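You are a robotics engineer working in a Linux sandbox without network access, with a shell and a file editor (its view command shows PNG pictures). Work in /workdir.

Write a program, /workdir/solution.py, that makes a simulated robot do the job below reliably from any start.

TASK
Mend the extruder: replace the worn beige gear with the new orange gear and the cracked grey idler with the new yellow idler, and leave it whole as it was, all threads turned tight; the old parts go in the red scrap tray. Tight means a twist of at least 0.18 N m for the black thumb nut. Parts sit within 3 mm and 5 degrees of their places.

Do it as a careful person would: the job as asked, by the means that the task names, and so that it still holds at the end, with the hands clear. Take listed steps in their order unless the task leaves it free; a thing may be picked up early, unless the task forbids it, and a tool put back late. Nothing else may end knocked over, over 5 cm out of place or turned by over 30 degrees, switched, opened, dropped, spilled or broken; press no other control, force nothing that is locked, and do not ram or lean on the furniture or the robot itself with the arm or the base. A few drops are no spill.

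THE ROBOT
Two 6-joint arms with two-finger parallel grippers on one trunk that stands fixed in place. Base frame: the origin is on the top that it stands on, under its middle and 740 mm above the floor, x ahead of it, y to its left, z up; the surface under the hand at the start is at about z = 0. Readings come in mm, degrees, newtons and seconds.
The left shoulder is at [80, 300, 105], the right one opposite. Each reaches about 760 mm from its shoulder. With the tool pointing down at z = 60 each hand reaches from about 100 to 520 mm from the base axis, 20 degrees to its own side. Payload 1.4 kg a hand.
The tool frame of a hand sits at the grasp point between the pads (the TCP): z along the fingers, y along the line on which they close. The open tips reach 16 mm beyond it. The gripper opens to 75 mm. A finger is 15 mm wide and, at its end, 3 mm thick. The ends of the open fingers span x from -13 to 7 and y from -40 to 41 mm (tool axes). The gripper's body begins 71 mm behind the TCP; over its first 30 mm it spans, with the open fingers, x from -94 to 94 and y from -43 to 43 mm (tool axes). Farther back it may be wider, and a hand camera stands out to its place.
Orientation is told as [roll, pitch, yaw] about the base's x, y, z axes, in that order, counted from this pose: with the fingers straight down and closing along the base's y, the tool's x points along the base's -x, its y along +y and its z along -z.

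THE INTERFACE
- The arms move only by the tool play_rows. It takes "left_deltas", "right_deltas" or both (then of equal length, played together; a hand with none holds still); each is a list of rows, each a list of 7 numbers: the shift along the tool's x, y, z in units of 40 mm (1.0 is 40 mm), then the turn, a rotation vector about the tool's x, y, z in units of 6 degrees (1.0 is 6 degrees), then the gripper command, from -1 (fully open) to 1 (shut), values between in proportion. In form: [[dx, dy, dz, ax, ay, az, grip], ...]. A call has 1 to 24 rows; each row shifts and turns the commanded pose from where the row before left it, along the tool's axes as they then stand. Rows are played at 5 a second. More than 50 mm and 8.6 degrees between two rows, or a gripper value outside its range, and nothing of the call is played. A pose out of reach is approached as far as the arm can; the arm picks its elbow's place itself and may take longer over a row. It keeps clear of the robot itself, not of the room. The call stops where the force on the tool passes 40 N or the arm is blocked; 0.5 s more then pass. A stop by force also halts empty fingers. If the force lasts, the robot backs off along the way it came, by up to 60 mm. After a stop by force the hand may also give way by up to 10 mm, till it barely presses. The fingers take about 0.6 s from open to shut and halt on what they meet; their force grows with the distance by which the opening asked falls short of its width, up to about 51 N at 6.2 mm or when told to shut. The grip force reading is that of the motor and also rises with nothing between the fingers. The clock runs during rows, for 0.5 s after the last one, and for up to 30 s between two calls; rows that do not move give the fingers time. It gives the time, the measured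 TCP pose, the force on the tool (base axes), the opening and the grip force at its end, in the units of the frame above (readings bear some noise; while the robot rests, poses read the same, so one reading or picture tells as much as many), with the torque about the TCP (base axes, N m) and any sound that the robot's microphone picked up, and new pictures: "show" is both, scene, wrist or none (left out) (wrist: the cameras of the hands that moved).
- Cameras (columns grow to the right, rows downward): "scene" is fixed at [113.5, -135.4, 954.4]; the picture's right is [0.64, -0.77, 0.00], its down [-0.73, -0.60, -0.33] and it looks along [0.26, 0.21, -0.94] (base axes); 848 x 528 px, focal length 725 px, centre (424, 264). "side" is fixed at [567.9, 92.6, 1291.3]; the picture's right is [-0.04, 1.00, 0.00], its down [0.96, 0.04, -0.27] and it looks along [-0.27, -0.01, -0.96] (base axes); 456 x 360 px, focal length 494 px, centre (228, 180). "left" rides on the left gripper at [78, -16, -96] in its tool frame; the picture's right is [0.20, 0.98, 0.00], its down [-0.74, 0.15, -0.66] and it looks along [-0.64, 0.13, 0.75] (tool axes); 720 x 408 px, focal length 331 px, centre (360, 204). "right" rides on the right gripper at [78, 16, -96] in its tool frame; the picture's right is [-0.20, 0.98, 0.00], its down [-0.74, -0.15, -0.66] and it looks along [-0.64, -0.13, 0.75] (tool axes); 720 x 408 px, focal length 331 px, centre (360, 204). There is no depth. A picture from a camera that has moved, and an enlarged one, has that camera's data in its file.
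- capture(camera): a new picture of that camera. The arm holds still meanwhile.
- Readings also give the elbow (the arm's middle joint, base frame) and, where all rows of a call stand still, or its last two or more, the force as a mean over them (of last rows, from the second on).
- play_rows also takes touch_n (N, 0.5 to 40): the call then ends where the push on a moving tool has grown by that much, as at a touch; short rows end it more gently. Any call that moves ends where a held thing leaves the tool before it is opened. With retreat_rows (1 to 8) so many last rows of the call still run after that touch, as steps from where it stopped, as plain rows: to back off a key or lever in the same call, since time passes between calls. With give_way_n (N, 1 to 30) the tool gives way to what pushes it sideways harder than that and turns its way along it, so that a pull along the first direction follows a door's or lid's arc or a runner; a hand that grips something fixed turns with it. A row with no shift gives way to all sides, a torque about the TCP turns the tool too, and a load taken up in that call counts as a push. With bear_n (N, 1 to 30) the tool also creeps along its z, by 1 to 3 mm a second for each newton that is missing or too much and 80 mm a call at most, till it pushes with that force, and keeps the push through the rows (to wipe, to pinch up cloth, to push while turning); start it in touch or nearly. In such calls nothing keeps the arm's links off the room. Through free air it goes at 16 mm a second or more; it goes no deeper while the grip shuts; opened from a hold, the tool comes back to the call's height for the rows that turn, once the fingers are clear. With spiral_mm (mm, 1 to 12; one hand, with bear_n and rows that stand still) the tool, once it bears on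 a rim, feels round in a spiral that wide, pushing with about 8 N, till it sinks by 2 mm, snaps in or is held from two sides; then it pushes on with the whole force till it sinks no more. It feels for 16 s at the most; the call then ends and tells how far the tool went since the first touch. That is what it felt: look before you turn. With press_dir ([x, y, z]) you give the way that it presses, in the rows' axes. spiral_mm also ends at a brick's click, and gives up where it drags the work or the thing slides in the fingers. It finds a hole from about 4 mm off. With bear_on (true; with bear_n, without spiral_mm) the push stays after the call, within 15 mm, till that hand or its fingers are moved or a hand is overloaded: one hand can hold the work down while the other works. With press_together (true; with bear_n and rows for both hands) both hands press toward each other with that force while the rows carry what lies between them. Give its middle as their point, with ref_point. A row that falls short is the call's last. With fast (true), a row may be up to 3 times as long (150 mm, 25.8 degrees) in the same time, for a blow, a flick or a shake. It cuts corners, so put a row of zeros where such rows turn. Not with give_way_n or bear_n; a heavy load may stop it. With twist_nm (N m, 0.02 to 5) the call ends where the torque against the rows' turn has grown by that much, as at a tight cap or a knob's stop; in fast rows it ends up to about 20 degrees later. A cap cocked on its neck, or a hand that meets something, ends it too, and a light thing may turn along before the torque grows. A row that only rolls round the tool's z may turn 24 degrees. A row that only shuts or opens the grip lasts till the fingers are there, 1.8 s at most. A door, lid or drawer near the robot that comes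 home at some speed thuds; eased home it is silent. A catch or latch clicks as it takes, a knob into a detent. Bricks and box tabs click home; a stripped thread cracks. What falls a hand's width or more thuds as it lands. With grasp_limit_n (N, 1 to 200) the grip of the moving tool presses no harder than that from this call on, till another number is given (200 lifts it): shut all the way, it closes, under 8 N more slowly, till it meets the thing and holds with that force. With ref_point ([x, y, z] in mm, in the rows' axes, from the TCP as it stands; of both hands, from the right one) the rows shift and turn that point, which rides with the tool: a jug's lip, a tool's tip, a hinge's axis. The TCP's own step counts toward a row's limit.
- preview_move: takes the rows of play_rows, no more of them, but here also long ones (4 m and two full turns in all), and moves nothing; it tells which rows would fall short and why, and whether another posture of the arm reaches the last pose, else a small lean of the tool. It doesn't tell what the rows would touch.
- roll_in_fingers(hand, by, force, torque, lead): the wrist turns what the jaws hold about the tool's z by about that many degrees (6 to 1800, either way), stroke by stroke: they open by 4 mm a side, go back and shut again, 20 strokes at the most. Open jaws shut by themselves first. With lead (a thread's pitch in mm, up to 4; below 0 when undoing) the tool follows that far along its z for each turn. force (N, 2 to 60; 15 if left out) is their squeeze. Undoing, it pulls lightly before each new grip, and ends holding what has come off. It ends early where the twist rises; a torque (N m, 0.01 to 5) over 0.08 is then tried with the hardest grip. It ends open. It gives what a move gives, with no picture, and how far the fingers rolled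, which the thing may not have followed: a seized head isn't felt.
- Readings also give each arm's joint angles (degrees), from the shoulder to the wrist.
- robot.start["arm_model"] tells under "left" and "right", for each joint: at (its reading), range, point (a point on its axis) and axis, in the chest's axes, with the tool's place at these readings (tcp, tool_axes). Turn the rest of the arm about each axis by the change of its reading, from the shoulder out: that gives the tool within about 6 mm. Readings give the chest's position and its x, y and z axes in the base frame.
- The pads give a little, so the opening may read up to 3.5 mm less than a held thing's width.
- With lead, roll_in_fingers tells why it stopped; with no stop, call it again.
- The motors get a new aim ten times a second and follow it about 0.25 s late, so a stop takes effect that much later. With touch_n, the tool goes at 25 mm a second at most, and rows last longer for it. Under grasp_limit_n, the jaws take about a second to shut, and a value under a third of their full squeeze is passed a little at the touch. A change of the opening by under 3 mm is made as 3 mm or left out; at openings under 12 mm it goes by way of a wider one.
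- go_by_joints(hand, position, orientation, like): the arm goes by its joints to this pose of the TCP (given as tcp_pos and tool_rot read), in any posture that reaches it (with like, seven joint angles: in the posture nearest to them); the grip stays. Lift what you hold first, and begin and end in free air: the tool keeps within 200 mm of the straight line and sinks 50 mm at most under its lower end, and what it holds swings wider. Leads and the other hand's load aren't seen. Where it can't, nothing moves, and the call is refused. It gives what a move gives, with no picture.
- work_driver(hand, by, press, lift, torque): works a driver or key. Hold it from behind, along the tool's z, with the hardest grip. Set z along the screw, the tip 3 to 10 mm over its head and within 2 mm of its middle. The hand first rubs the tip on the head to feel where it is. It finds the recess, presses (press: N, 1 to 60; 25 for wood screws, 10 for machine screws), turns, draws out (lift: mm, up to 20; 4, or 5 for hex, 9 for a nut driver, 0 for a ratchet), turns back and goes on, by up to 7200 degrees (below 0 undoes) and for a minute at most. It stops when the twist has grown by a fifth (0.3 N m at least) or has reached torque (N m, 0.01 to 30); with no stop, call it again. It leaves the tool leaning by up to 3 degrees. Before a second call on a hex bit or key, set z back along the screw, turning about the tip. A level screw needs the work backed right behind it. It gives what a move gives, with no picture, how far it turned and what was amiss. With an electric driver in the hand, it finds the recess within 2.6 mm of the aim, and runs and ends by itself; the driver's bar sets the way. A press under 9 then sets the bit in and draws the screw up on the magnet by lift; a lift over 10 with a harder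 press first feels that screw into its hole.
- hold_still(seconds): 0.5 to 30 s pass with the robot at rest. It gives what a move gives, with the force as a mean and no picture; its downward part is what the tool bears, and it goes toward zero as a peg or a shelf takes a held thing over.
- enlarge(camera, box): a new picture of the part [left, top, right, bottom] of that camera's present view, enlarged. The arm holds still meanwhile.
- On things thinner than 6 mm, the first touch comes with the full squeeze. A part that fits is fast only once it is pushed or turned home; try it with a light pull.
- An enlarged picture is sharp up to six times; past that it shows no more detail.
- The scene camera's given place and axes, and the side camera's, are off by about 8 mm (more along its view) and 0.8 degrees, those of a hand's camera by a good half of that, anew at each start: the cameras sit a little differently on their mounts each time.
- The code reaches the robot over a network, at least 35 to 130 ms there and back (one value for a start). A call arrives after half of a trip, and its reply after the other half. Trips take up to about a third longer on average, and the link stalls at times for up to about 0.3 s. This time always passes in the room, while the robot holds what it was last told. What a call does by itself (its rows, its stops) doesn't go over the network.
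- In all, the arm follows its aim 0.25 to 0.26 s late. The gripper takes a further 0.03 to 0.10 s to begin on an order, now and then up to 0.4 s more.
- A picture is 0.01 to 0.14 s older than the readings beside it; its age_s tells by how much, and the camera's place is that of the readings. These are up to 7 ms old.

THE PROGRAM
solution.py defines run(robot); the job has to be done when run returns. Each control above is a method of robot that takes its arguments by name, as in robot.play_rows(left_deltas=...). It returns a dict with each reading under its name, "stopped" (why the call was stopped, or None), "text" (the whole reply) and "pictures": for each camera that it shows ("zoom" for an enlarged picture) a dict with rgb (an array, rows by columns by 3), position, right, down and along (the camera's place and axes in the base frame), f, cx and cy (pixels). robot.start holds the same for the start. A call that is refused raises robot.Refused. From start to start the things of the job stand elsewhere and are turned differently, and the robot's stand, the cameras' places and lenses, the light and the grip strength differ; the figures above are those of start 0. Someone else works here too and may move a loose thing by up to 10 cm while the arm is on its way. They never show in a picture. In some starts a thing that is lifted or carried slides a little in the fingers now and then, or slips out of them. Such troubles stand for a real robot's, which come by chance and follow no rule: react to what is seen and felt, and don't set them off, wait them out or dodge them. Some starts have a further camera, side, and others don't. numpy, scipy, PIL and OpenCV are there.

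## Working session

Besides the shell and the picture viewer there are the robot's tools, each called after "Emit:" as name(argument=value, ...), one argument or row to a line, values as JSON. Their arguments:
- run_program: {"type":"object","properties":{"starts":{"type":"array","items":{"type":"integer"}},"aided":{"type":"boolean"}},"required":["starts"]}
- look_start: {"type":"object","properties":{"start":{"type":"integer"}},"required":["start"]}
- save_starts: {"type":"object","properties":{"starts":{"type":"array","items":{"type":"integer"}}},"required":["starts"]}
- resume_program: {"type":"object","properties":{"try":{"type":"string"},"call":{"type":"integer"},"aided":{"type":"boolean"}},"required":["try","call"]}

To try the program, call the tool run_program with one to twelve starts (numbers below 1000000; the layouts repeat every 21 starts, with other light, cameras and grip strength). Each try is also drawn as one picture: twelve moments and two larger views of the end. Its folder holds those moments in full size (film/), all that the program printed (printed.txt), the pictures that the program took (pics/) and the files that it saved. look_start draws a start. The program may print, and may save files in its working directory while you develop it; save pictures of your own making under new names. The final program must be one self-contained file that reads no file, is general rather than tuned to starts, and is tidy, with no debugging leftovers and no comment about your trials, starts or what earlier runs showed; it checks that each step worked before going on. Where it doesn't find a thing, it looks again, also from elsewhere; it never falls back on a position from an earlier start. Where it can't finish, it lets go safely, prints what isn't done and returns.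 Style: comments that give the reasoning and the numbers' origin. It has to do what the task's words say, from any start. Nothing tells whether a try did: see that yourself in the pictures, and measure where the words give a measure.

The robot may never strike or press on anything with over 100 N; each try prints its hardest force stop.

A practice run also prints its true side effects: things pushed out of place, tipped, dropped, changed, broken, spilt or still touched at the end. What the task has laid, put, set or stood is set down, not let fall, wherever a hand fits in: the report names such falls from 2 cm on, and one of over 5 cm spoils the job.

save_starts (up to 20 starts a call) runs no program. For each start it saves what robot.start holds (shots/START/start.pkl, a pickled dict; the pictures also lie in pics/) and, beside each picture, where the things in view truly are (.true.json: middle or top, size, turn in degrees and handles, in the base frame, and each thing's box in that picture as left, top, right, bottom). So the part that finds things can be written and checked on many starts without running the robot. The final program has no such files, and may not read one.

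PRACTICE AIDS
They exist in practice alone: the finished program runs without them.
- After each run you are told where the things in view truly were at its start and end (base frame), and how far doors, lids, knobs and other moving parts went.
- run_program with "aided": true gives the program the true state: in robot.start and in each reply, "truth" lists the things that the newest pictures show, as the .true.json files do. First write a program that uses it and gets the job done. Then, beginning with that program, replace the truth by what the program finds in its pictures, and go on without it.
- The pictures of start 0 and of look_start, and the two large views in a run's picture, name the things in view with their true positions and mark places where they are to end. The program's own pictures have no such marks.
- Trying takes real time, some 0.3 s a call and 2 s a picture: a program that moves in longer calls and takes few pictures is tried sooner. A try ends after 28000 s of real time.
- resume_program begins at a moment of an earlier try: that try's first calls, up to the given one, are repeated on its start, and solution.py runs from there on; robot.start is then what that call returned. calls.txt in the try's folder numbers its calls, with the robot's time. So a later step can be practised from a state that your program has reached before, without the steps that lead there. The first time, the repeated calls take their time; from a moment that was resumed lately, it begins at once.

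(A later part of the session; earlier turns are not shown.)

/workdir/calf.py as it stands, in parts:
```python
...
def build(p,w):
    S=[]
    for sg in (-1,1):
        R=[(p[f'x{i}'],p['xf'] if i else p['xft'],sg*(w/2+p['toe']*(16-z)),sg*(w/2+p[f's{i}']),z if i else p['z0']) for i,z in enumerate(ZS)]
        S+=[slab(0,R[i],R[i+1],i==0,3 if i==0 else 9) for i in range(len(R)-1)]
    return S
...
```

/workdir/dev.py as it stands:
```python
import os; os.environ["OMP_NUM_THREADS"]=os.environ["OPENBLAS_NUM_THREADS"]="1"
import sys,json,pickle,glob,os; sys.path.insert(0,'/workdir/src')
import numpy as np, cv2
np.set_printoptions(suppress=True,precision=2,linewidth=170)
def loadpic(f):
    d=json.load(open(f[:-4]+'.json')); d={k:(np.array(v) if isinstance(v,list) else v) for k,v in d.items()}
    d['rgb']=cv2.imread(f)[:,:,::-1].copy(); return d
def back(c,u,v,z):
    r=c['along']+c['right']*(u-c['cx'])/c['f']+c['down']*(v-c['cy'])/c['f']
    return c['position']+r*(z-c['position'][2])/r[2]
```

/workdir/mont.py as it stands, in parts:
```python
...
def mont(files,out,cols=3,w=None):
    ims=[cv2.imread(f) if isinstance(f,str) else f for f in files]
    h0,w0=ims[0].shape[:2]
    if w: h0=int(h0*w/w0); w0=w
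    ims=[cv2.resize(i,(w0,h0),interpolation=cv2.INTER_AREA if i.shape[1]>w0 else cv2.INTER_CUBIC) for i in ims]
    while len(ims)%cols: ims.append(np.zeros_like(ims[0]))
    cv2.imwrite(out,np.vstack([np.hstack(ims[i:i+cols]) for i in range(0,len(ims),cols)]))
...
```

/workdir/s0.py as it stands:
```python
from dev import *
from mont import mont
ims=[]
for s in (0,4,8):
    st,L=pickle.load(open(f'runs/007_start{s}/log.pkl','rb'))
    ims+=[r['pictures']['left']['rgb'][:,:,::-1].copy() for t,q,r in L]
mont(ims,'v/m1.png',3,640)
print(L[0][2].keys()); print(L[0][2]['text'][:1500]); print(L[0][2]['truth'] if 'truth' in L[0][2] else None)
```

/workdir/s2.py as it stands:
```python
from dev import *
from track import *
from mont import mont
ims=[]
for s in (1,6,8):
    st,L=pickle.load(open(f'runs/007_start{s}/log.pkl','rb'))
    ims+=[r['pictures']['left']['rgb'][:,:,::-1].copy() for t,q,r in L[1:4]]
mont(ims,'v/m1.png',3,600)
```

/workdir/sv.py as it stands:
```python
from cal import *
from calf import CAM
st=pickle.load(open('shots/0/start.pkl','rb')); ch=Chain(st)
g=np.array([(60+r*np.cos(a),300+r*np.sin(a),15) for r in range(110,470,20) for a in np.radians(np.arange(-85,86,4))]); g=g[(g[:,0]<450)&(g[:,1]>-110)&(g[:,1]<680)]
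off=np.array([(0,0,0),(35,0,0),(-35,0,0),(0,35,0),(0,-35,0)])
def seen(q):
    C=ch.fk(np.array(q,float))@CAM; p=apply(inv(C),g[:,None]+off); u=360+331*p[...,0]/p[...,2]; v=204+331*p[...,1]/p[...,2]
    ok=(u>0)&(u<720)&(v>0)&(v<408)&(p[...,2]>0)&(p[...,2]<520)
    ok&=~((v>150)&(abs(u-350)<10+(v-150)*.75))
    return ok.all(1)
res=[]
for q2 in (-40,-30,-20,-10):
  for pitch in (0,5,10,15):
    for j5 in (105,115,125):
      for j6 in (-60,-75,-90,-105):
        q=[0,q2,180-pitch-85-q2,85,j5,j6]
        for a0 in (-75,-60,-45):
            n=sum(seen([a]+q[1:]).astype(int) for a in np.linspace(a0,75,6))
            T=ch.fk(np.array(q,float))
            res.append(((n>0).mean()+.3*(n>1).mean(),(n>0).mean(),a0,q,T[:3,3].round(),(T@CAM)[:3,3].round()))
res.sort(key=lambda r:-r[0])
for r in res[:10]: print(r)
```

View /workdir/v/m1.png

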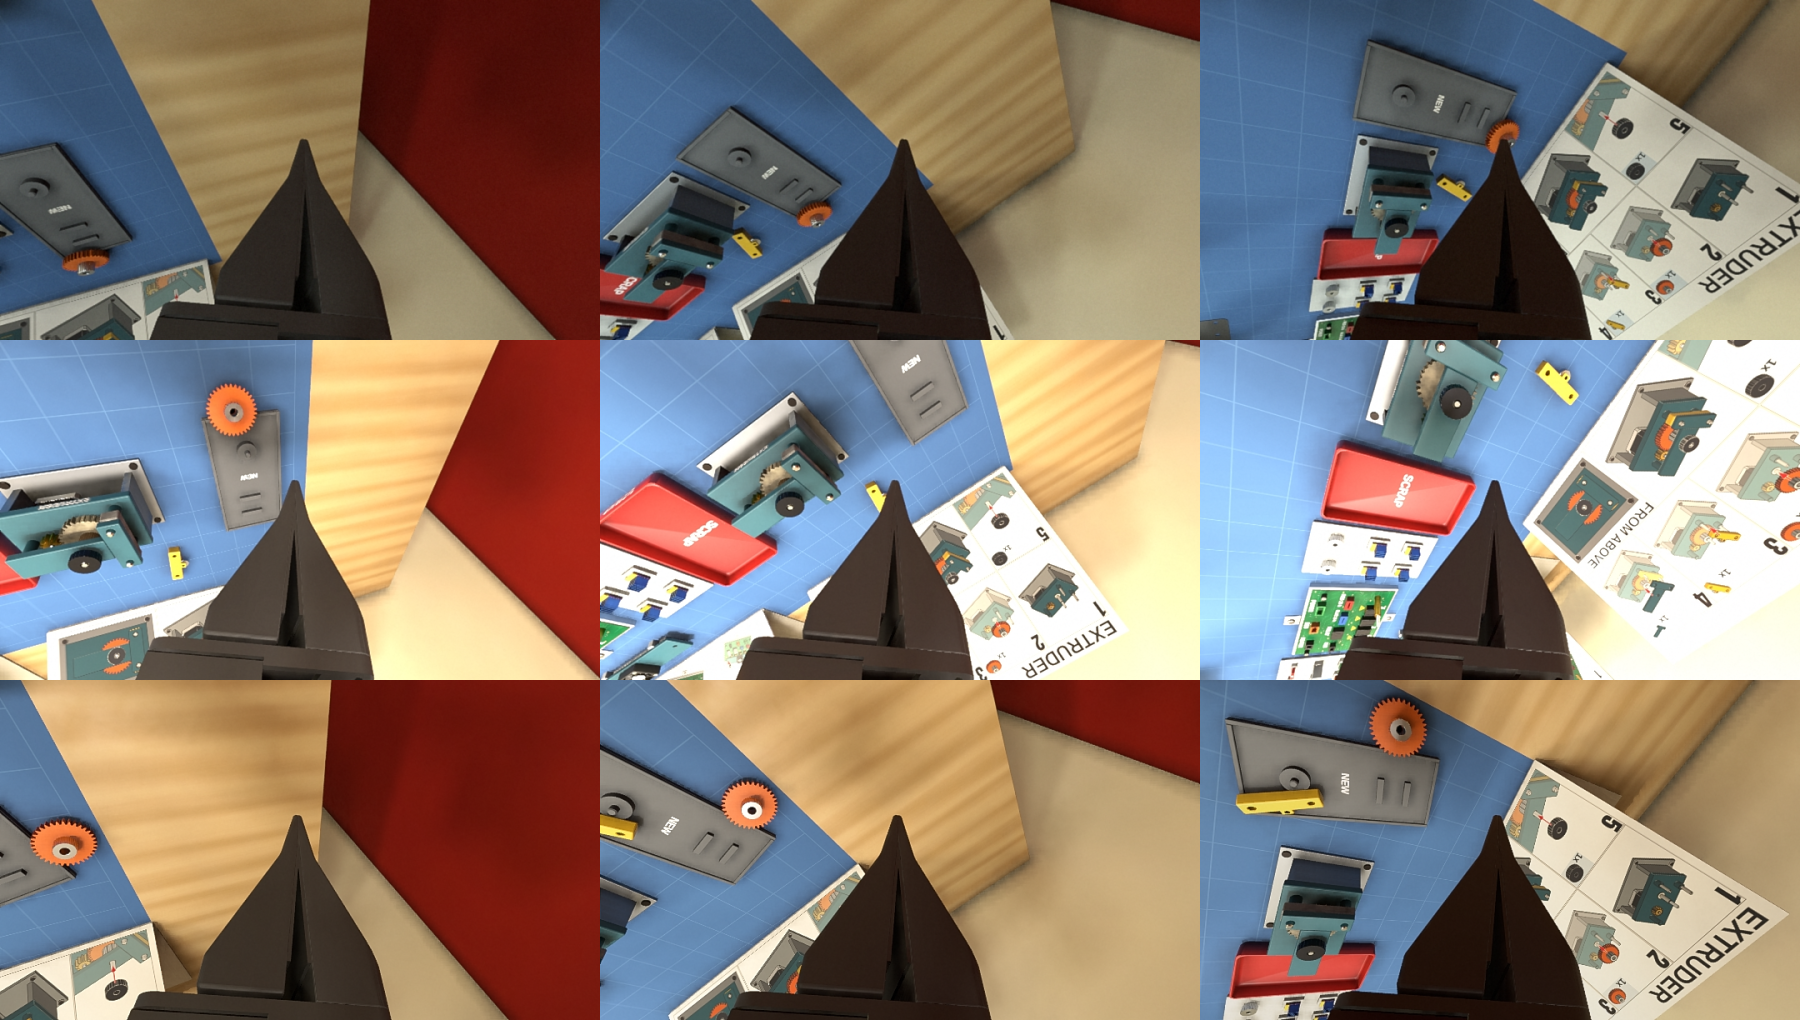

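```bash
cd /workdir
rm src/track.py; cp old/track0.py old/track.py; mv cal.py calf.py sv.py s0.py s1.py s2.py tab.py old/
cat > src/geo.py <<'EOF'
import cv2
import numpy as np
from scipy.spatial.transform import Rotation

# ------------------------------------------------------------------------------------------------
# Poses: 4 x 4 matrices, in mm and degrees throughout
# ------------------------------------------------------------------------------------------------

X, Y, Z = np.eye(3)
DOWN = np.diag([-1.0, 1.0, -1.0])   # the tool's axes at roll = pitch = yaw = 0


def rotvec(v):
    return cv2.Rodrigues(np.radians(np.asarray(v, float)))[0]


def turn_of(T):
    return Rotation.from_matrix(T[:3, :3]).as_rotvec(degrees=True)


def pose(p=(0, 0, 0), R=np.eye(3)):
    T = np.eye(4)
    T[:3, :3], T[:3, 3] = R, p
    return T


def spin(yaw):
    return pose(R=rotvec(yaw * Z))


def inv(T):
    return pose(-T[:3, :3].T @ T[:3, 3], T[:3, :3].T)


def apply(T, p):
    return np.asarray(p, float) @ T[:3, :3].T + T[:3, 3]


def unit(v):
    return v / np.maximum(np.linalg.norm(v, axis=-1, keepdims=True), 1e-9)


def nudged(T, x, pivot=np.zeros(3)):
    """T shifted by x[:3] and turned by x[3:] about the pivot, all in T's own axes."""
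    return T @ pose(pivot + x[:3], rotvec(x[3:])) @ pose(-pivot)


def nudge_between(A, B, pivot=np.zeros(3)):
    D = inv(A) @ B
    return np.r_[apply(D, pivot) - pivot, turn_of(D)]


def raised(T, height):
    return pose(height * Z) @ T


def tilt_of(T):
    return np.degrees(np.arccos(np.clip(T[2, 2], -1, 1)))


def yaw_of(T):
    return np.degrees(np.arctan2(T[1, 0] - T[0, 1], T[0, 0] + T[1, 1]))


def levelled(T):
    return pose(T[:3, 3]) @ spin(yaw_of(T))
EOF
cat > src/shapes.py <<'EOF'
from geo import *  # DEV


# ------------------------------------------------------------------------------------------------
# Shapes: things are built of convex solids, which tell what they hide and where their edges are
# ------------------------------------------------------------------------------------------------

METAL, MAT, WOOD, TEAL, ORANGE, YELLOW, RED, BEIGE, BLACK, GREY, WHITE = range(11)


class Solid:
    """Bounding planes, and edge samples as (point, direction, one face's normal, the other's)."""

    def __init__(self, colour, normals, offsets, edges, bevel=0.0, weight=1.0, barrel=None):
        self.colour, self.bevel, self.weight, self.barrel = colour, bevel, weight, barrel
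        self.normals, self.offsets = np.array(normals, float), np.array(offsets, float)
        self.edges = np.concatenate(edges)


def line(p, q, face, other, step, trim):
    length = max(np.linalg.norm(q - p) - 2 * trim, 0.0)
    n = int(round(length / step))
    along = (np.arange(n)[:, None] + 0.5) / max(n, 1) - 0.5
    rest = [np.tile(v, (n, 1)) for v in (unit(q - p), face, other)]
    return np.stack([(p + q) / 2 + along * length * unit(q - p)] + rest, axis=1)


def prism(colour, low, high, bevel=0.0, weight=1.0, step=2.5, ends=True, sides=True):
    """The solid between two level outlines with the same number of corners."""
    low, high = np.array(low, float), np.array(high, float)
    middle, n = (low.mean(0) + high.mean(0)) / 2, len(low)
    walls = unit(np.cross(np.roll(low, -1, 0) - low, high - low))
    walls *= np.sign((walls * (low - middle)).sum(1))[:, None]
    edges = [np.zeros((0, 4, 3))]
    for k in range(n):
        if sides:
            edges.append(line(low[k], high[k], walls[k - 1], walls[k], step, bevel))
        if ends:
            edges.append(line(low[k], low[(k + 1) % n], walls[k], -Z, step, bevel))
            edges.append(line(high[k], high[(k + 1) % n], walls[k], Z, step, bevel))
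    offsets = np.r_[(walls * low).sum(1), high[0, 2], -low[0, 2]]
    return Solid(colour, np.r_[walls, [Z, -Z]], offsets, edges, bevel, weight)


def oblong(x, y, z):
    return [(x[0], y[0], z), (x[1], y[0], z), (x[1], y[1], z), (x[0], y[1], z)]


def box(colour, x, y, z, bevel=0.0, weight=1.0, step=2.5):
    return prism(colour, oblong(x, y, z[0]), oblong(x, y, z[1]), bevel, weight, step)


def ring(x, y, r, z, n, face):
    a = (np.arange(n) + 0.5) * 2 * np.pi / n
    out = np.c_[np.cos(a), np.sin(a), 0 * a]
    return np.stack([[x, y, z] + r * out, np.cross(Z, out), np.tile(face * Z, (n, 1)), out], axis=1)


def cylinder(colour, x, y, r, z, bevel=0.0, weight=1.0):
    n, out = int(np.clip(4 * r, 14, 60)), ring(0, 0, 1, 0, 16, 1)[:, 0]
    return Solid(colour, np.r_[out, [Z, -Z]], np.r_[out[:, :2] @ [x, y] + r, z[1], -z[0]],
                 [ring(x, y, r, z[1], n, 1), ring(x, y, r, z[0], n, -1)], bevel, weight,
                 (x, y, r, z[0] + bevel, z[1] - bevel))


def hole(x, y, r, z, weight=1.0):
    """The upper rim of a hole. Its two planes enclose nothing, so it hides nothing."""
    rim = ring(x, y, r, z, 16, 1)
    rim[:, 3] = 0.02 * rim[:, 3] - Z
    return Solid(METAL, [Z, -Z], [-9, -9], [rim], weight=weight)


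class Shape:
    """Solids gathered into arrays. Each piece is (solids, where their origin lies)."""

    def __init__(self, *pieces):
        placed = [(s, np.array(at, float)) for solids, at in pieces for s in solids]
        self.colour, self.bevel, self.weight = (
            np.array([getattr(s, name) for s, _ in placed]) for name in ('colour', 'bevel', 'weight'))
        self.normals = np.concatenate([s.normals for s, _ in placed])
        self.offsets = np.concatenate([s.offsets + s.normals @ at for s, at in placed])
        self.starts = np.cumsum([0] + [len(s.offsets) for s, _ in placed[:-1]])
        self.edges = np.concatenate([s.edges + np.outer([1, 0, 0, 0], at) for s, at in placed])
        self.owner = np.concatenate([np.full(len(s.edges), k) for k, (s, _) in enumerate(placed)])
        self.barrels = [(k, s.barrel + np.r_[at[:2], 0, at[2], at[2]])
                        for k, (s, at) in enumerate(placed) if s.barrel]
        self.points = self.edges[:, 0]
        self.middle = (self.points.min(0) + self.points.max(0)) / 2

    def depths(self, T, rays, grow=0.0):
        """For each ray from the camera and each solid, the depth at which it enters (or inf)."""
        rate = (rays @ T[:3, :3] @ self.normals.T + 1e-9).astype(np.float32)
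        t = (self.offsets + grow - self.normals @ inv(T)[:3, 3]).astype(np.float32) / rate
        enter = np.maximum.reduceat(np.where(rate < 0, t, 0), self.starts, axis=1)
        leave = np.minimum.reduceat(np.where(rate > 0, t, np.inf), self.starts, axis=1)
        return np.where(enter < leave, enter, np.inf)

    def distance(self, points):
        """How far points lie outside the shape, at the least; negative inside."""
        beyond = points @ self.normals.T - self.offsets
        return np.maximum.reduceat(beyond, self.starts, axis=1).min(axis=1)

    def outline(self, eye):
        """The edges that face the eye: points, outward directions, is it a silhouette, solid."""
        p, along, a, b = self.edges.transpose(1, 0, 2)
        bevel = self.bevel[self.owner, None]
        p = p - bevel * (a + b)
        ray = unit(p - eye)
        sees_a, sees_b = (ray * a).sum(1) < 0, (ray * b).sum(1) < 0
        out = unit(np.cross(along, ray))
        out *= np.where((out * (a + b)).sum(1) < 0, -1, 1)[:, None]
        rim = sees_a != sees_b
        p = p + bevel * np.where(rim[:, None], out, unit(a + b))
        rows = [np.c_[p, out, rim, self.owner][sees_a | sees_b]]
        for k, (x, y, r, z0, z1) in self.barrels:
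            to, z = eye[:2] - [x, y], np.arange(z0 + 1.5, z1 - 1, 2.0)
            half = np.arccos(min(1.0, r / np.hypot(*to)))
            for angle in np.arctan2(to[1], to[0]) + np.array([half, -half]):
                out = np.tile([np.cos(angle), np.sin(angle), 0], (len(z), 1))
                rows.append(np.c_[out[:, :2] * r + [x, y], z, out, z * 0 + 1, z * 0 + k])
        rows = np.concatenate(rows)
        rows = rows[self.weight[rows[:, 7].astype(int)] > 0]
        return rows[:, :3], rows[:, 3:6], rows[:, 6] > 0, rows[:, 7].astype(int)
EOF
cat > src/see.py <<'EOF'
from shapes import *  # DEV


# ------------------------------------------------------------------------------------------------
# Seeing: colours in a picture, and fitting a shape's edges to it
# ------------------------------------------------------------------------------------------------

MAT_COLOUR = np.array([0.74, 1.0, 1.32])   # the blue mat under neutral light; it sets the white balance


def hue_saturation(rgb):
    hsv = cv2.cvtColor(np.ascontiguousarray(rgb, np.float32), cv2.COLOR_RGB2HSV)
    return hsv[..., 0], hsv[..., 1], hsv[..., 2]


def colours_of(rgb, white):
    """A colour class for each pixel of a picture that is scaled so that the mat's green is 1."""
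    h, s, v = hue_saturation(rgb)
    r, g, b = rgb.transpose(2, 0, 1)
    rules = [(ORANGE, (h > 11) & (h < 34) & (r > 1.45 * g) & (s > 0.52) & (v > 0.45)),
             (YELLOW, (h > 33) & (h < 75) & (g > 1.9 * b) & (v > 0.45)),
             (RED, ((h <= 11) | (h > 340)) & (s > 0.35) & (v > 0.55)),
             (MAT, (h > 201) & (h < 228) & (s > 0.28) & (v > 0.7)),
             (TEAL, (h > 145) & (h < 200) & (s > 0.13) & (v > 0.3)),
             (BLACK, v < 0.6),
             (WOOD, (h > 25) & (h < 60) & (s > 0.38)),
             (BEIGE, (h > 20) & (h < 65) & (s > 0.17)),
             (WHITE, v > white)]
    return np.select([mask for _, mask in rules], [c for c, _ in rules], GREY).astype(np.uint8)


class View:
    """A picture of the hand's camera. `mat` is the mat's colour as last seen, in case none shows."""

    def __init__(self, picture, mat):
        self.rgb = np.asarray(picture['rgb']).astype(np.float32)
        self.f, self.centre = float(picture['f']), np.array([picture['cx'], picture['cy']]) - 0.5
        self.size = np.array(self.rgb.shape[1::-1])
        smooth = cv2.GaussianBlur(self.rgb, (0, 0), 0.8)
        h, s, v = hue_saturation(smooth)
        blue = (h > 198) & (h < 235) & (s > 0.33) & (v > 50)
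        self.mat = np.median(smooth[blue], axis=0) if blue.mean() > 0.06 else mat
        self.colours = colours_of(smooth * MAT_COLOUR / self.mat, min(1.5, 235 / self.mat[1]))

    def project(self, p):
        return self.centre + self.f * p[..., :2] / np.maximum(p[..., 2:], 1.0)

    def rays(self, uv):
        uv = np.asarray(uv, float)
        return np.concatenate([(uv - self.centre) / self.f, np.ones(uv.shape[:-1] + (1,))], axis=-1)

    def holds(self, uv, margin=0):
        return ((uv >= margin) & (uv <= self.size - 1 - margin)).all(axis=-1)

    def colour_at(self, uv):
        u, v = np.moveaxis(np.clip(np.round(uv), 0, self.size - 1).astype(int), -1, 0)
        return self.colours[v, u]


def first_hit(scene, rays, grow=0.0):
    """Depth and colour of what each ray meets first in the scene: [(shape, pose in the camera)]."""
    depth, colour = np.full(len(rays), np.inf), np.full(len(rays), -1)
    for shape, T in scene:
        d = shape.depths(T, rays, grow)
        nearer = d.min(1) < depth
        depth[nearer], colour[nearer] = d.min(1)[nearer], shape.colour[d.argmin(1)][nearer]
    return depth, colour


def visible_edges(view, shape, T, others):
    """The shape's edge samples that the view shows, with their pixels, normals and backgrounds."""
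    p, out, rim, owner = shape.outline(inv(T)[:3, 3])
    seen = apply(T, p)
    keep = view.holds(view.project(seen), 4) & (seen[:, 2] > 20)
    p, out, rim, owner, seen = (a[keep] for a in (p, out, rim, owner, seen))
    own = shape.depths(T, seen / seen[:, 2:], -0.3)
    own[np.arange(len(p)), owner] = np.inf
    # Other things count as 1 mm larger, so that their edges are not taken for this one's.
    keep = np.minimum(own.min(1), first_hit(others, seen / seen[:, 2:], 1.0)[0] + 3) > seen[:, 2] - 0.5
    p, out, rim, owner, seen = (a[keep] for a in (p, out, rim, owner, seen))
    uv = view.project(seen)
    normal = unit(view.project(seen + 0.1 * out @ T[:3, :3].T) - uv)
    behind = first_hit([(shape, T)] + list(others), view.rays(uv + 3 * normal))[1]
    return p, uv, normal, rim, owner, behind


def edge_candidates(view, uv, normal, colour, contrasts, reach):
    """The four likeliest edges along each normal: their offsets in pixels and scores up to 1."""
    s = np.arange(-reach - 3, reach + 4)
    across = uv[:, None] + s[:, None] * normal[:, None]
    along = normal[:, None, ::-1] * [-1, 1]
    profile = sum(cv2.remap(view.rgb, (across + k * along).astype(np.float32), None, cv2.INTER_LINEAR,
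                            borderMode=cv2.BORDER_REPLICATE) for k in (-2, -1, 0, 1, 2)) / 5
    slope = np.linalg.norm(profile[:, 3:-1] - profile[:, 1:-3], axis=2)
    before, here, after = slope[:, :-2], slope[:, 1:-1], slope[:, 2:]
    offset = s[3:-3] + np.clip(0.5 * (before - after) / np.minimum(before - 2 * here + after, -1e-6), -0.5, 0.5)
    # Strength by ratios, so that exposure doesn't matter; a change of tint counts more than one of shade.
    log = np.log(profile + 10)
    change = log[:, 5:-1] - log[:, 1:-5]
    shade = change.mean(2)
    strength = np.sqrt(0.5 * shade ** 2 + 3 * ((change - shade[..., None]) ** 2).sum(2))
    score = np.clip((strength - 0.03) / 0.17, 0, 1) * ((here >= before) & (here > after))
    # A coloured solid must show its colour inside the edge, and lose it outside if the background differs.
    own = (view.colour_at(across) == colour[:, None]) * 0.5
    inside, outside = own[:, :-6] + own[:, 1:-5], own[:, 5:-1] + own[:, 6:]
    vivid = np.isin(colour, (TEAL, ORANGE, YELLOW, RED))
    score[vivid] *= 0.1 + 0.9 * inside[vivid]
    score[vivid & contrasts] *= 1 - 0.9 * outside[vivid & contrasts]
    dark = (colour == BLACK) & contrasts
    score[dark] *= np.where(shade[dark] > 0, 1, 0.2)
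    best = np.argsort(-score * np.exp(-0.5 * (offset / reach) ** 2), axis=1)[:, :4]
    return np.take_along_axis(offset, best, 1), np.take_along_axis(score, best, 1)


class Fit:
    """The pose of a shape that best explains the edges in some views from one place of the camera.

    sights: [(view, shape, other things that may hide it)]; guess: its pose in the camera's axes;
    spread: the guess's standard deviations along and about the shape's axes, turning about pivot.
    Gives pose, quality (the share of its outline that the views bear out), the number of outline
    samples in view, and information (the inverse covariance, by the views alone).
    """

    def __init__(self, sights, guess, spread, pivot=None):
        self.guess, self.spread = guess, np.array(spread, float)
        self.pivot = sights[0][1].middle if pivot is None else pivot
        self.pose, self.quality, self.samples, self.information = guess, 0.0, 0, np.zeros((6, 6))
        view, shape, _ = sights[0]
        doubt = self.spread[:2].max() + np.radians(self.spread[3:].max()) * 15
        reach = int(np.clip(2.5 * doubt * view.f / max(apply(guess, shape.middle)[2], 50), 6, 45))
        if self.improve(sights[:1], reach, 32):
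            for reach, tries in ((8, 8), (4, 1), (3, 1)):
                self.improve(sights, reach, tries)

    def measure(self, view, shape, others, reach):
        p, uv, normal, rim, owner, behind = visible_edges(view, shape, self.pose, others)
        if not len(p):
            return np.zeros((0, 6)), np.zeros((0, 4)), np.zeros((0, 4)), np.zeros(0)
        colour = shape.colour[owner]
        contrasts = rim & (behind != colour)
        offset, score = edge_candidates(view, uv, normal, colour, contrasts, reach)
        seen = apply(self.pose, p)
        pull = np.c_[normal, -(normal * seen[:, :2]).sum(1) / seen[:, 2]] * view.f / seen[:, 2:]
        pull = pull @ self.pose[:3, :3]
        weight = shape.weight[owner] * np.where(contrasts, 1, np.where(rim, 0.5, 0.25))
        return np.c_[pull, np.radians(np.cross(p - self.pivot, pull))], offset, score, weight

    def improve(self, sights, reach, tries):
        """Anneals several starting poses toward the edges within reach, and keeps the best."""
        J, offset, score, weight = (np.concatenate(a) for a in zip(*(self.measure(*s, reach) for s in sights)))
        if len(J) < 12:
            return False
        prior, home = np.diag(self.spread ** -2), nudge_between(self.pose, self.guess, self.pivot)
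        scatter = np.linalg.inv(prior + J.T @ J / len(J) * (4 / reach) ** 2)
        x = np.random.default_rng(0).multivariate_normal(np.zeros(6), 2 * scatter, tries)
        x[0] = 0
        squares = (J[:, :, None] * J[:, None]).reshape(-1, 36)
        for sigma in np.geomspace(reach / 3, max(0.8, reach / 16), 8):
            near = score * np.exp(-0.5 * ((offset - (x @ J.T)[..., None]) / sigma) ** 2)
            total = near.sum(2)
            # Neighbouring samples share their errors, so each counts as twice as noisy as it looks.
            w = weight * total / (total + 0.15) / (2 * sigma) ** 2
            information = (w @ squares).reshape(-1, 6, 6)
            pulled = (w * (near * offset).sum(2) / (total + 1e-9)) @ J + prior @ home
            x = np.linalg.solve(information + prior, pulled[..., None])[..., 0]
        merit = 0.3 * np.log1p(total / 0.3) @ weight - 0.5 * (((x - home) / self.spread) ** 2).sum(1)
        best = merit.argmax()
        close = np.abs(offset - (J @ x[best])[:, None]) < 1.5
        self.quality = (score * close).max(1) @ weight / weight.sum()
        self.pose, self.samples = nudged(self.pose, x[best], self.pivot), len(J)
        self.information = information[best]
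        return True


def colour_match(view, shape, T, colour, others):
    """Share of the shape's visible area of this colour that has it in the view, and that area in px."""
    uv = view.project(apply(T, shape.points))
    low, high = np.maximum(uv.min(0), 0), np.minimum(uv.max(0), view.size - 1)
    if (high - low).min() < 4:
        return 0.0, 0.0
    grid = np.stack(np.meshgrid(*np.linspace(low, high, 28).T), -1).reshape(-1, 2)
    depth, expected = first_hit([(shape, T)], view.rays(grid), -0.5)
    grid = grid[(expected == colour) & (depth < first_hit(others, view.rays(grid), 0.5)[0])]
    if len(grid) < 8:
        return 0.0, 0.0
    return (view.colour_at(grid) == colour).mean(), len(grid) * np.prod(high - low) / 27 ** 2
EOF
cat > src/parts.py <<'EOF'
from see import *  # DEV


# ------------------------------------------------------------------------------------------------
# The things of the job, measured from pictures. The extruder's origin is on the table under its
# shaft, with y toward the idler's pins. A loose part has these axes too, and its origin on its
# underside.
# ------------------------------------------------------------------------------------------------

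def both(make):
    return [make(side) for side in (-1, 1)]


FRAME = [box(GREY, (-50, 50), (-78, 58), (0, 5), 0.5, step=4),
         *[cylinder(BLACK, x, y, 4.25, (5, 7), weight=0.6) for x in (-43, 43) for y in (-70.5, 50.5)],
         *[box(METAL, (-36, 36), y, (5, 44), 1, 0.4, 4) for y in ((38, 46), (-68, -60))],
         box(METAL, (-21, 21), (-56, -14), (10, 44), weight=0),                     # motor
         box(TEAL, (-38, 38), (-70, 48), (44, 54), 2, step=3),                      # deck
         cylinder(METAL, 0, -35, 11, (55, 65), weight=0),                           # pinion
         cylinder(TEAL, 0, -54, 5, (54, 80), weight=0.5),                           # post
         *both(lambda side: cylinder(TEAL, 24 * side, 30, 6, (54, 67), weight=0.5)),
         *both(lambda side: cylinder(METAL, 24 * side, 30, 3, (67, 92), 0.8)),      # pins
         cylinder(METAL, 0, 0, 4, (54, 80)), cylinder(METAL, 0, 0, 3, (80, 101), 0.5)]

TRAY = [box(RED, (-80, 80), (-45, 45), (0, 24), 2, step=5)]


def gear_solids(colour):
    return [cylinder(colour, 0, 0, 26, (0, 10)), cylinder(METAL, 0, 0, 10, (10, 24)), hole(0, 0, 4.25, 24)]


def idler_solids(colour):
    return [box(colour, (-33, 33), (-8, 8), (0, 13), 1.2, step=2),
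            box(colour, (-4.3, 4.3), (-13.7, -7), (10.5, 13), 0.4, step=1.5),       # the roller's tab
            cylinder(METAL, 0, -10, 8, (3, 10), weight=0.7), hole(0, -10, 2.4, 13),
            *both(lambda side: hole(24 * side, 0, 3.5, 13))]


COVER = [box(TEAL, (-14, 14), (-60, 20), (0, 8), 1, step=2), box(TEAL, (-32, 32), (20, 40), (0, 8), 1, step=2),
         hole(0, 0, 3.8, 8), *both(lambda side: hole(24 * side, 30, 3.8, 8))]

NUT = [cylinder(BLACK, 0, 0, 12.7, (4, 13)), cylinder(BLACK, 0, 0, 7, (0, 4), weight=0.3), hole(0, 0, 3, 13, 0.5)]

# A finger's outline in the tool's axes: z, how far it reaches back along x, and its thickness.
FINGER = [(16, -6.7, 2.3), (13, -9.7, 3.0), (4, -19.1, 4.7), (-6, -27.2, 6.15), (-18, -37.1, 10.1),
          (-30, -46.7, 15.3), (-42, -82, 20.2), (-52, -95, 24.3)]


def hand_shape(opening):
    solids = [box(BLACK, (-97, 7), (-62, 62), (-110, -54), weight=0, step=12)]
    for side in (-1, 1):
        levels = [oblong((back, 6.2), side * (opening / 2 + np.array([0.04 * (16 - z), thick])), z)
                  for z, back, thick in FINGER]
        solids += [prism(BLACK, low, high, step=1.5, ends=high is levels[0])
                   for high, low in zip(levels, levels[1:])]
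    return Shape((solids, (0, 0, 0)))
EOF
cat >> dev.py <<'EOF'
def draw(view,shape,T,others=(),im=None,col=None):
    from see import visible_edges
    im=view.rgb[:,:,::-1].astype(np.uint8).copy() if im is None else im
    p,uv,n,rim,owner,behind=visible_edges(view,shape,T,others)
    for a,r in zip(uv,rim): cv2.circle(im,tuple((a*16).astype(int)),13,col or ((0,255,0) if r else (255,0,255)),-1,cv2.LINE_AA,4)
    return im
def readcam(p):
    from geo import pose,Rotation
    return pose(p['position'],Rotation.from_matrix(np.array([p['right'],p['down'],p['along']]).T).as_matrix())
def readtool(r):
    from geo import pose,Rotation,DOWN
    return pose(r['left_tcp_pos'],Rotation.from_euler('xyz',r['left_tool_rot'],degrees=True).as_matrix()@DOWN)
PAL=np.array([[0,0,0],[200,120,60],[90,160,200],[140,140,0],[0,110,255],[0,230,255],[0,0,200],[170,210,230],[20,20,20],[128,128,128],[255,255,255]],np.uint8)
EOF
cat > t1.py <<'EOF'
from dev import *
from parts import *
from mont import mont
import time
ims=[];cl=[]
for s in range(10):
    st,L=pickle.load(open(f'runs/007_start{s}/log.pkl','rb'))
    M=inv(readtool(st))@readcam(st['pictures']['left'])
    mat=MAT_COLOUR*110
    V=[View(r['pictures']['left'],mat) for t,q,r in L]; v0=View(st['pictures']['left'],mat)
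    t=time.time()
    out=[]
    for sights in ([(v0,hand_shape(75),[])],[(v,hand_shape(0),[]) for v in V[1:4]],[(V[2],hand_shape(0),[]),(v0,hand_shape(75),[])]):
        f=Fit(sights,inv(M),[4,4,4,.3,.3,.3],M[:3,3]); out.append(f'{nudge_between(inv(M),f.pose,M[:3,3])} {f.quality:.2f}')
    print(s,*out,round(time.time()-t,2))
    if s in(1,6,8): ims+=[draw(v0,hand_shape(75),f.pose),draw(V[3],hand_shape(0),f.pose),PAL[V[3].colours]]
print(M)
mont(ims,'v/m1.png',3,600)
EOF
python3 t1.py
```

```text
0 [-3.45  0.51  5.29 -0.12 -0.11 -0.03] 0.93 [-6.22  1.09  7.91 -0.17 -0.48 -0.07] 0.78 [-3.09  1.    3.4  -0.15 -0.01  0.29] 0.79 0.09
1 [-1.71  0.54 -4.32 -0.28  0.02 -0.22] 0.89 [-6.68  2.11  0.7  -0.25 -0.24  0.05] 0.76 [-0.93  2.3  -5.12 -0.05 -0.05  0.52] 0.74 0.1
2 [-0.4  -2.41 -4.82 -0.13  0.13  0.22] 0.90 [-5.6  -1.63  0.36 -0.15 -0.09  0.03] 0.78 [ 0.01 -1.8  -6.69 -0.13  0.19  0.58] 0.76 0.09
3 [-4.28 -3.2  -6.14 -0.29 -0.45 -0.05] 0.88 [-11.71  -1.98   1.2   -0.22  -0.59  -0.08] 0.76 [-3.79 -2.2  -7.38 -0.23 -0.4   0.43] 0.70 0.09
4 [-0.62 -2.58 -1.15 -0.35 -0.18  0.13] 0.89 [-5.93 -1.72  4.56 -0.39 -0.4   0.09] 0.73 [-0.03 -1.3  -2.29 -0.27 -0.18  0.74] 0.71 0.09
5 [-3.03 -4.11  0.32  0.15 -0.16 -0.03] 0.93 [-7.62 -3.28  5.01  0.17 -0.43  0.01] 0.75 [-2.79 -3.45 -1.52  0.08  0.04  0.37] 0.73 0.09
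6 [-4.54 -2.58 -2.48 -0.21 -0.02  0.01] 0.90 [-9.37 -1.74  2.11 -0.22 -0.26  0.01] 0.72 [-3.7  -0.56 -3.17  0.03 -0.12  0.86] 0.72 0.08
7 [-1.6   3.07  2.84 -0.18 -0.18 -0.15] 0.93 [-5.71  4.27  7.02 -0.17 -0.43 -0.07] 0.76 [-1.18  3.71  1.   -0.21 -0.06  0.26] 0.74 0.09
8 [ 3.45 -2.04 -8.34  0.31 -0.3  -0.03] 0.91 [-2.92 -0.61 -1.56  0.44 -0.45 -0.12] 0.74 [  3.29  -1.14 -10.47   0.38   0.12   0.39] 0.71 0.1
9 [-4.85  2.21  3.38 -0.2  -0.16 -0.02] 0.89 [-8.74  3.08  7.08 -0.2  -0.44 -0.11] 0.75 [-4.1   4.17  2.53  0.1  -0.2   0.78] 0.72 0.09
[[  0.21  -0.74  -0.64  77.84]
 [  0.98   0.16   0.13 -15.92]
 [  0.    -0.66   0.75 -97.12]
 [  0.     0.     0.     1.  ]]
```

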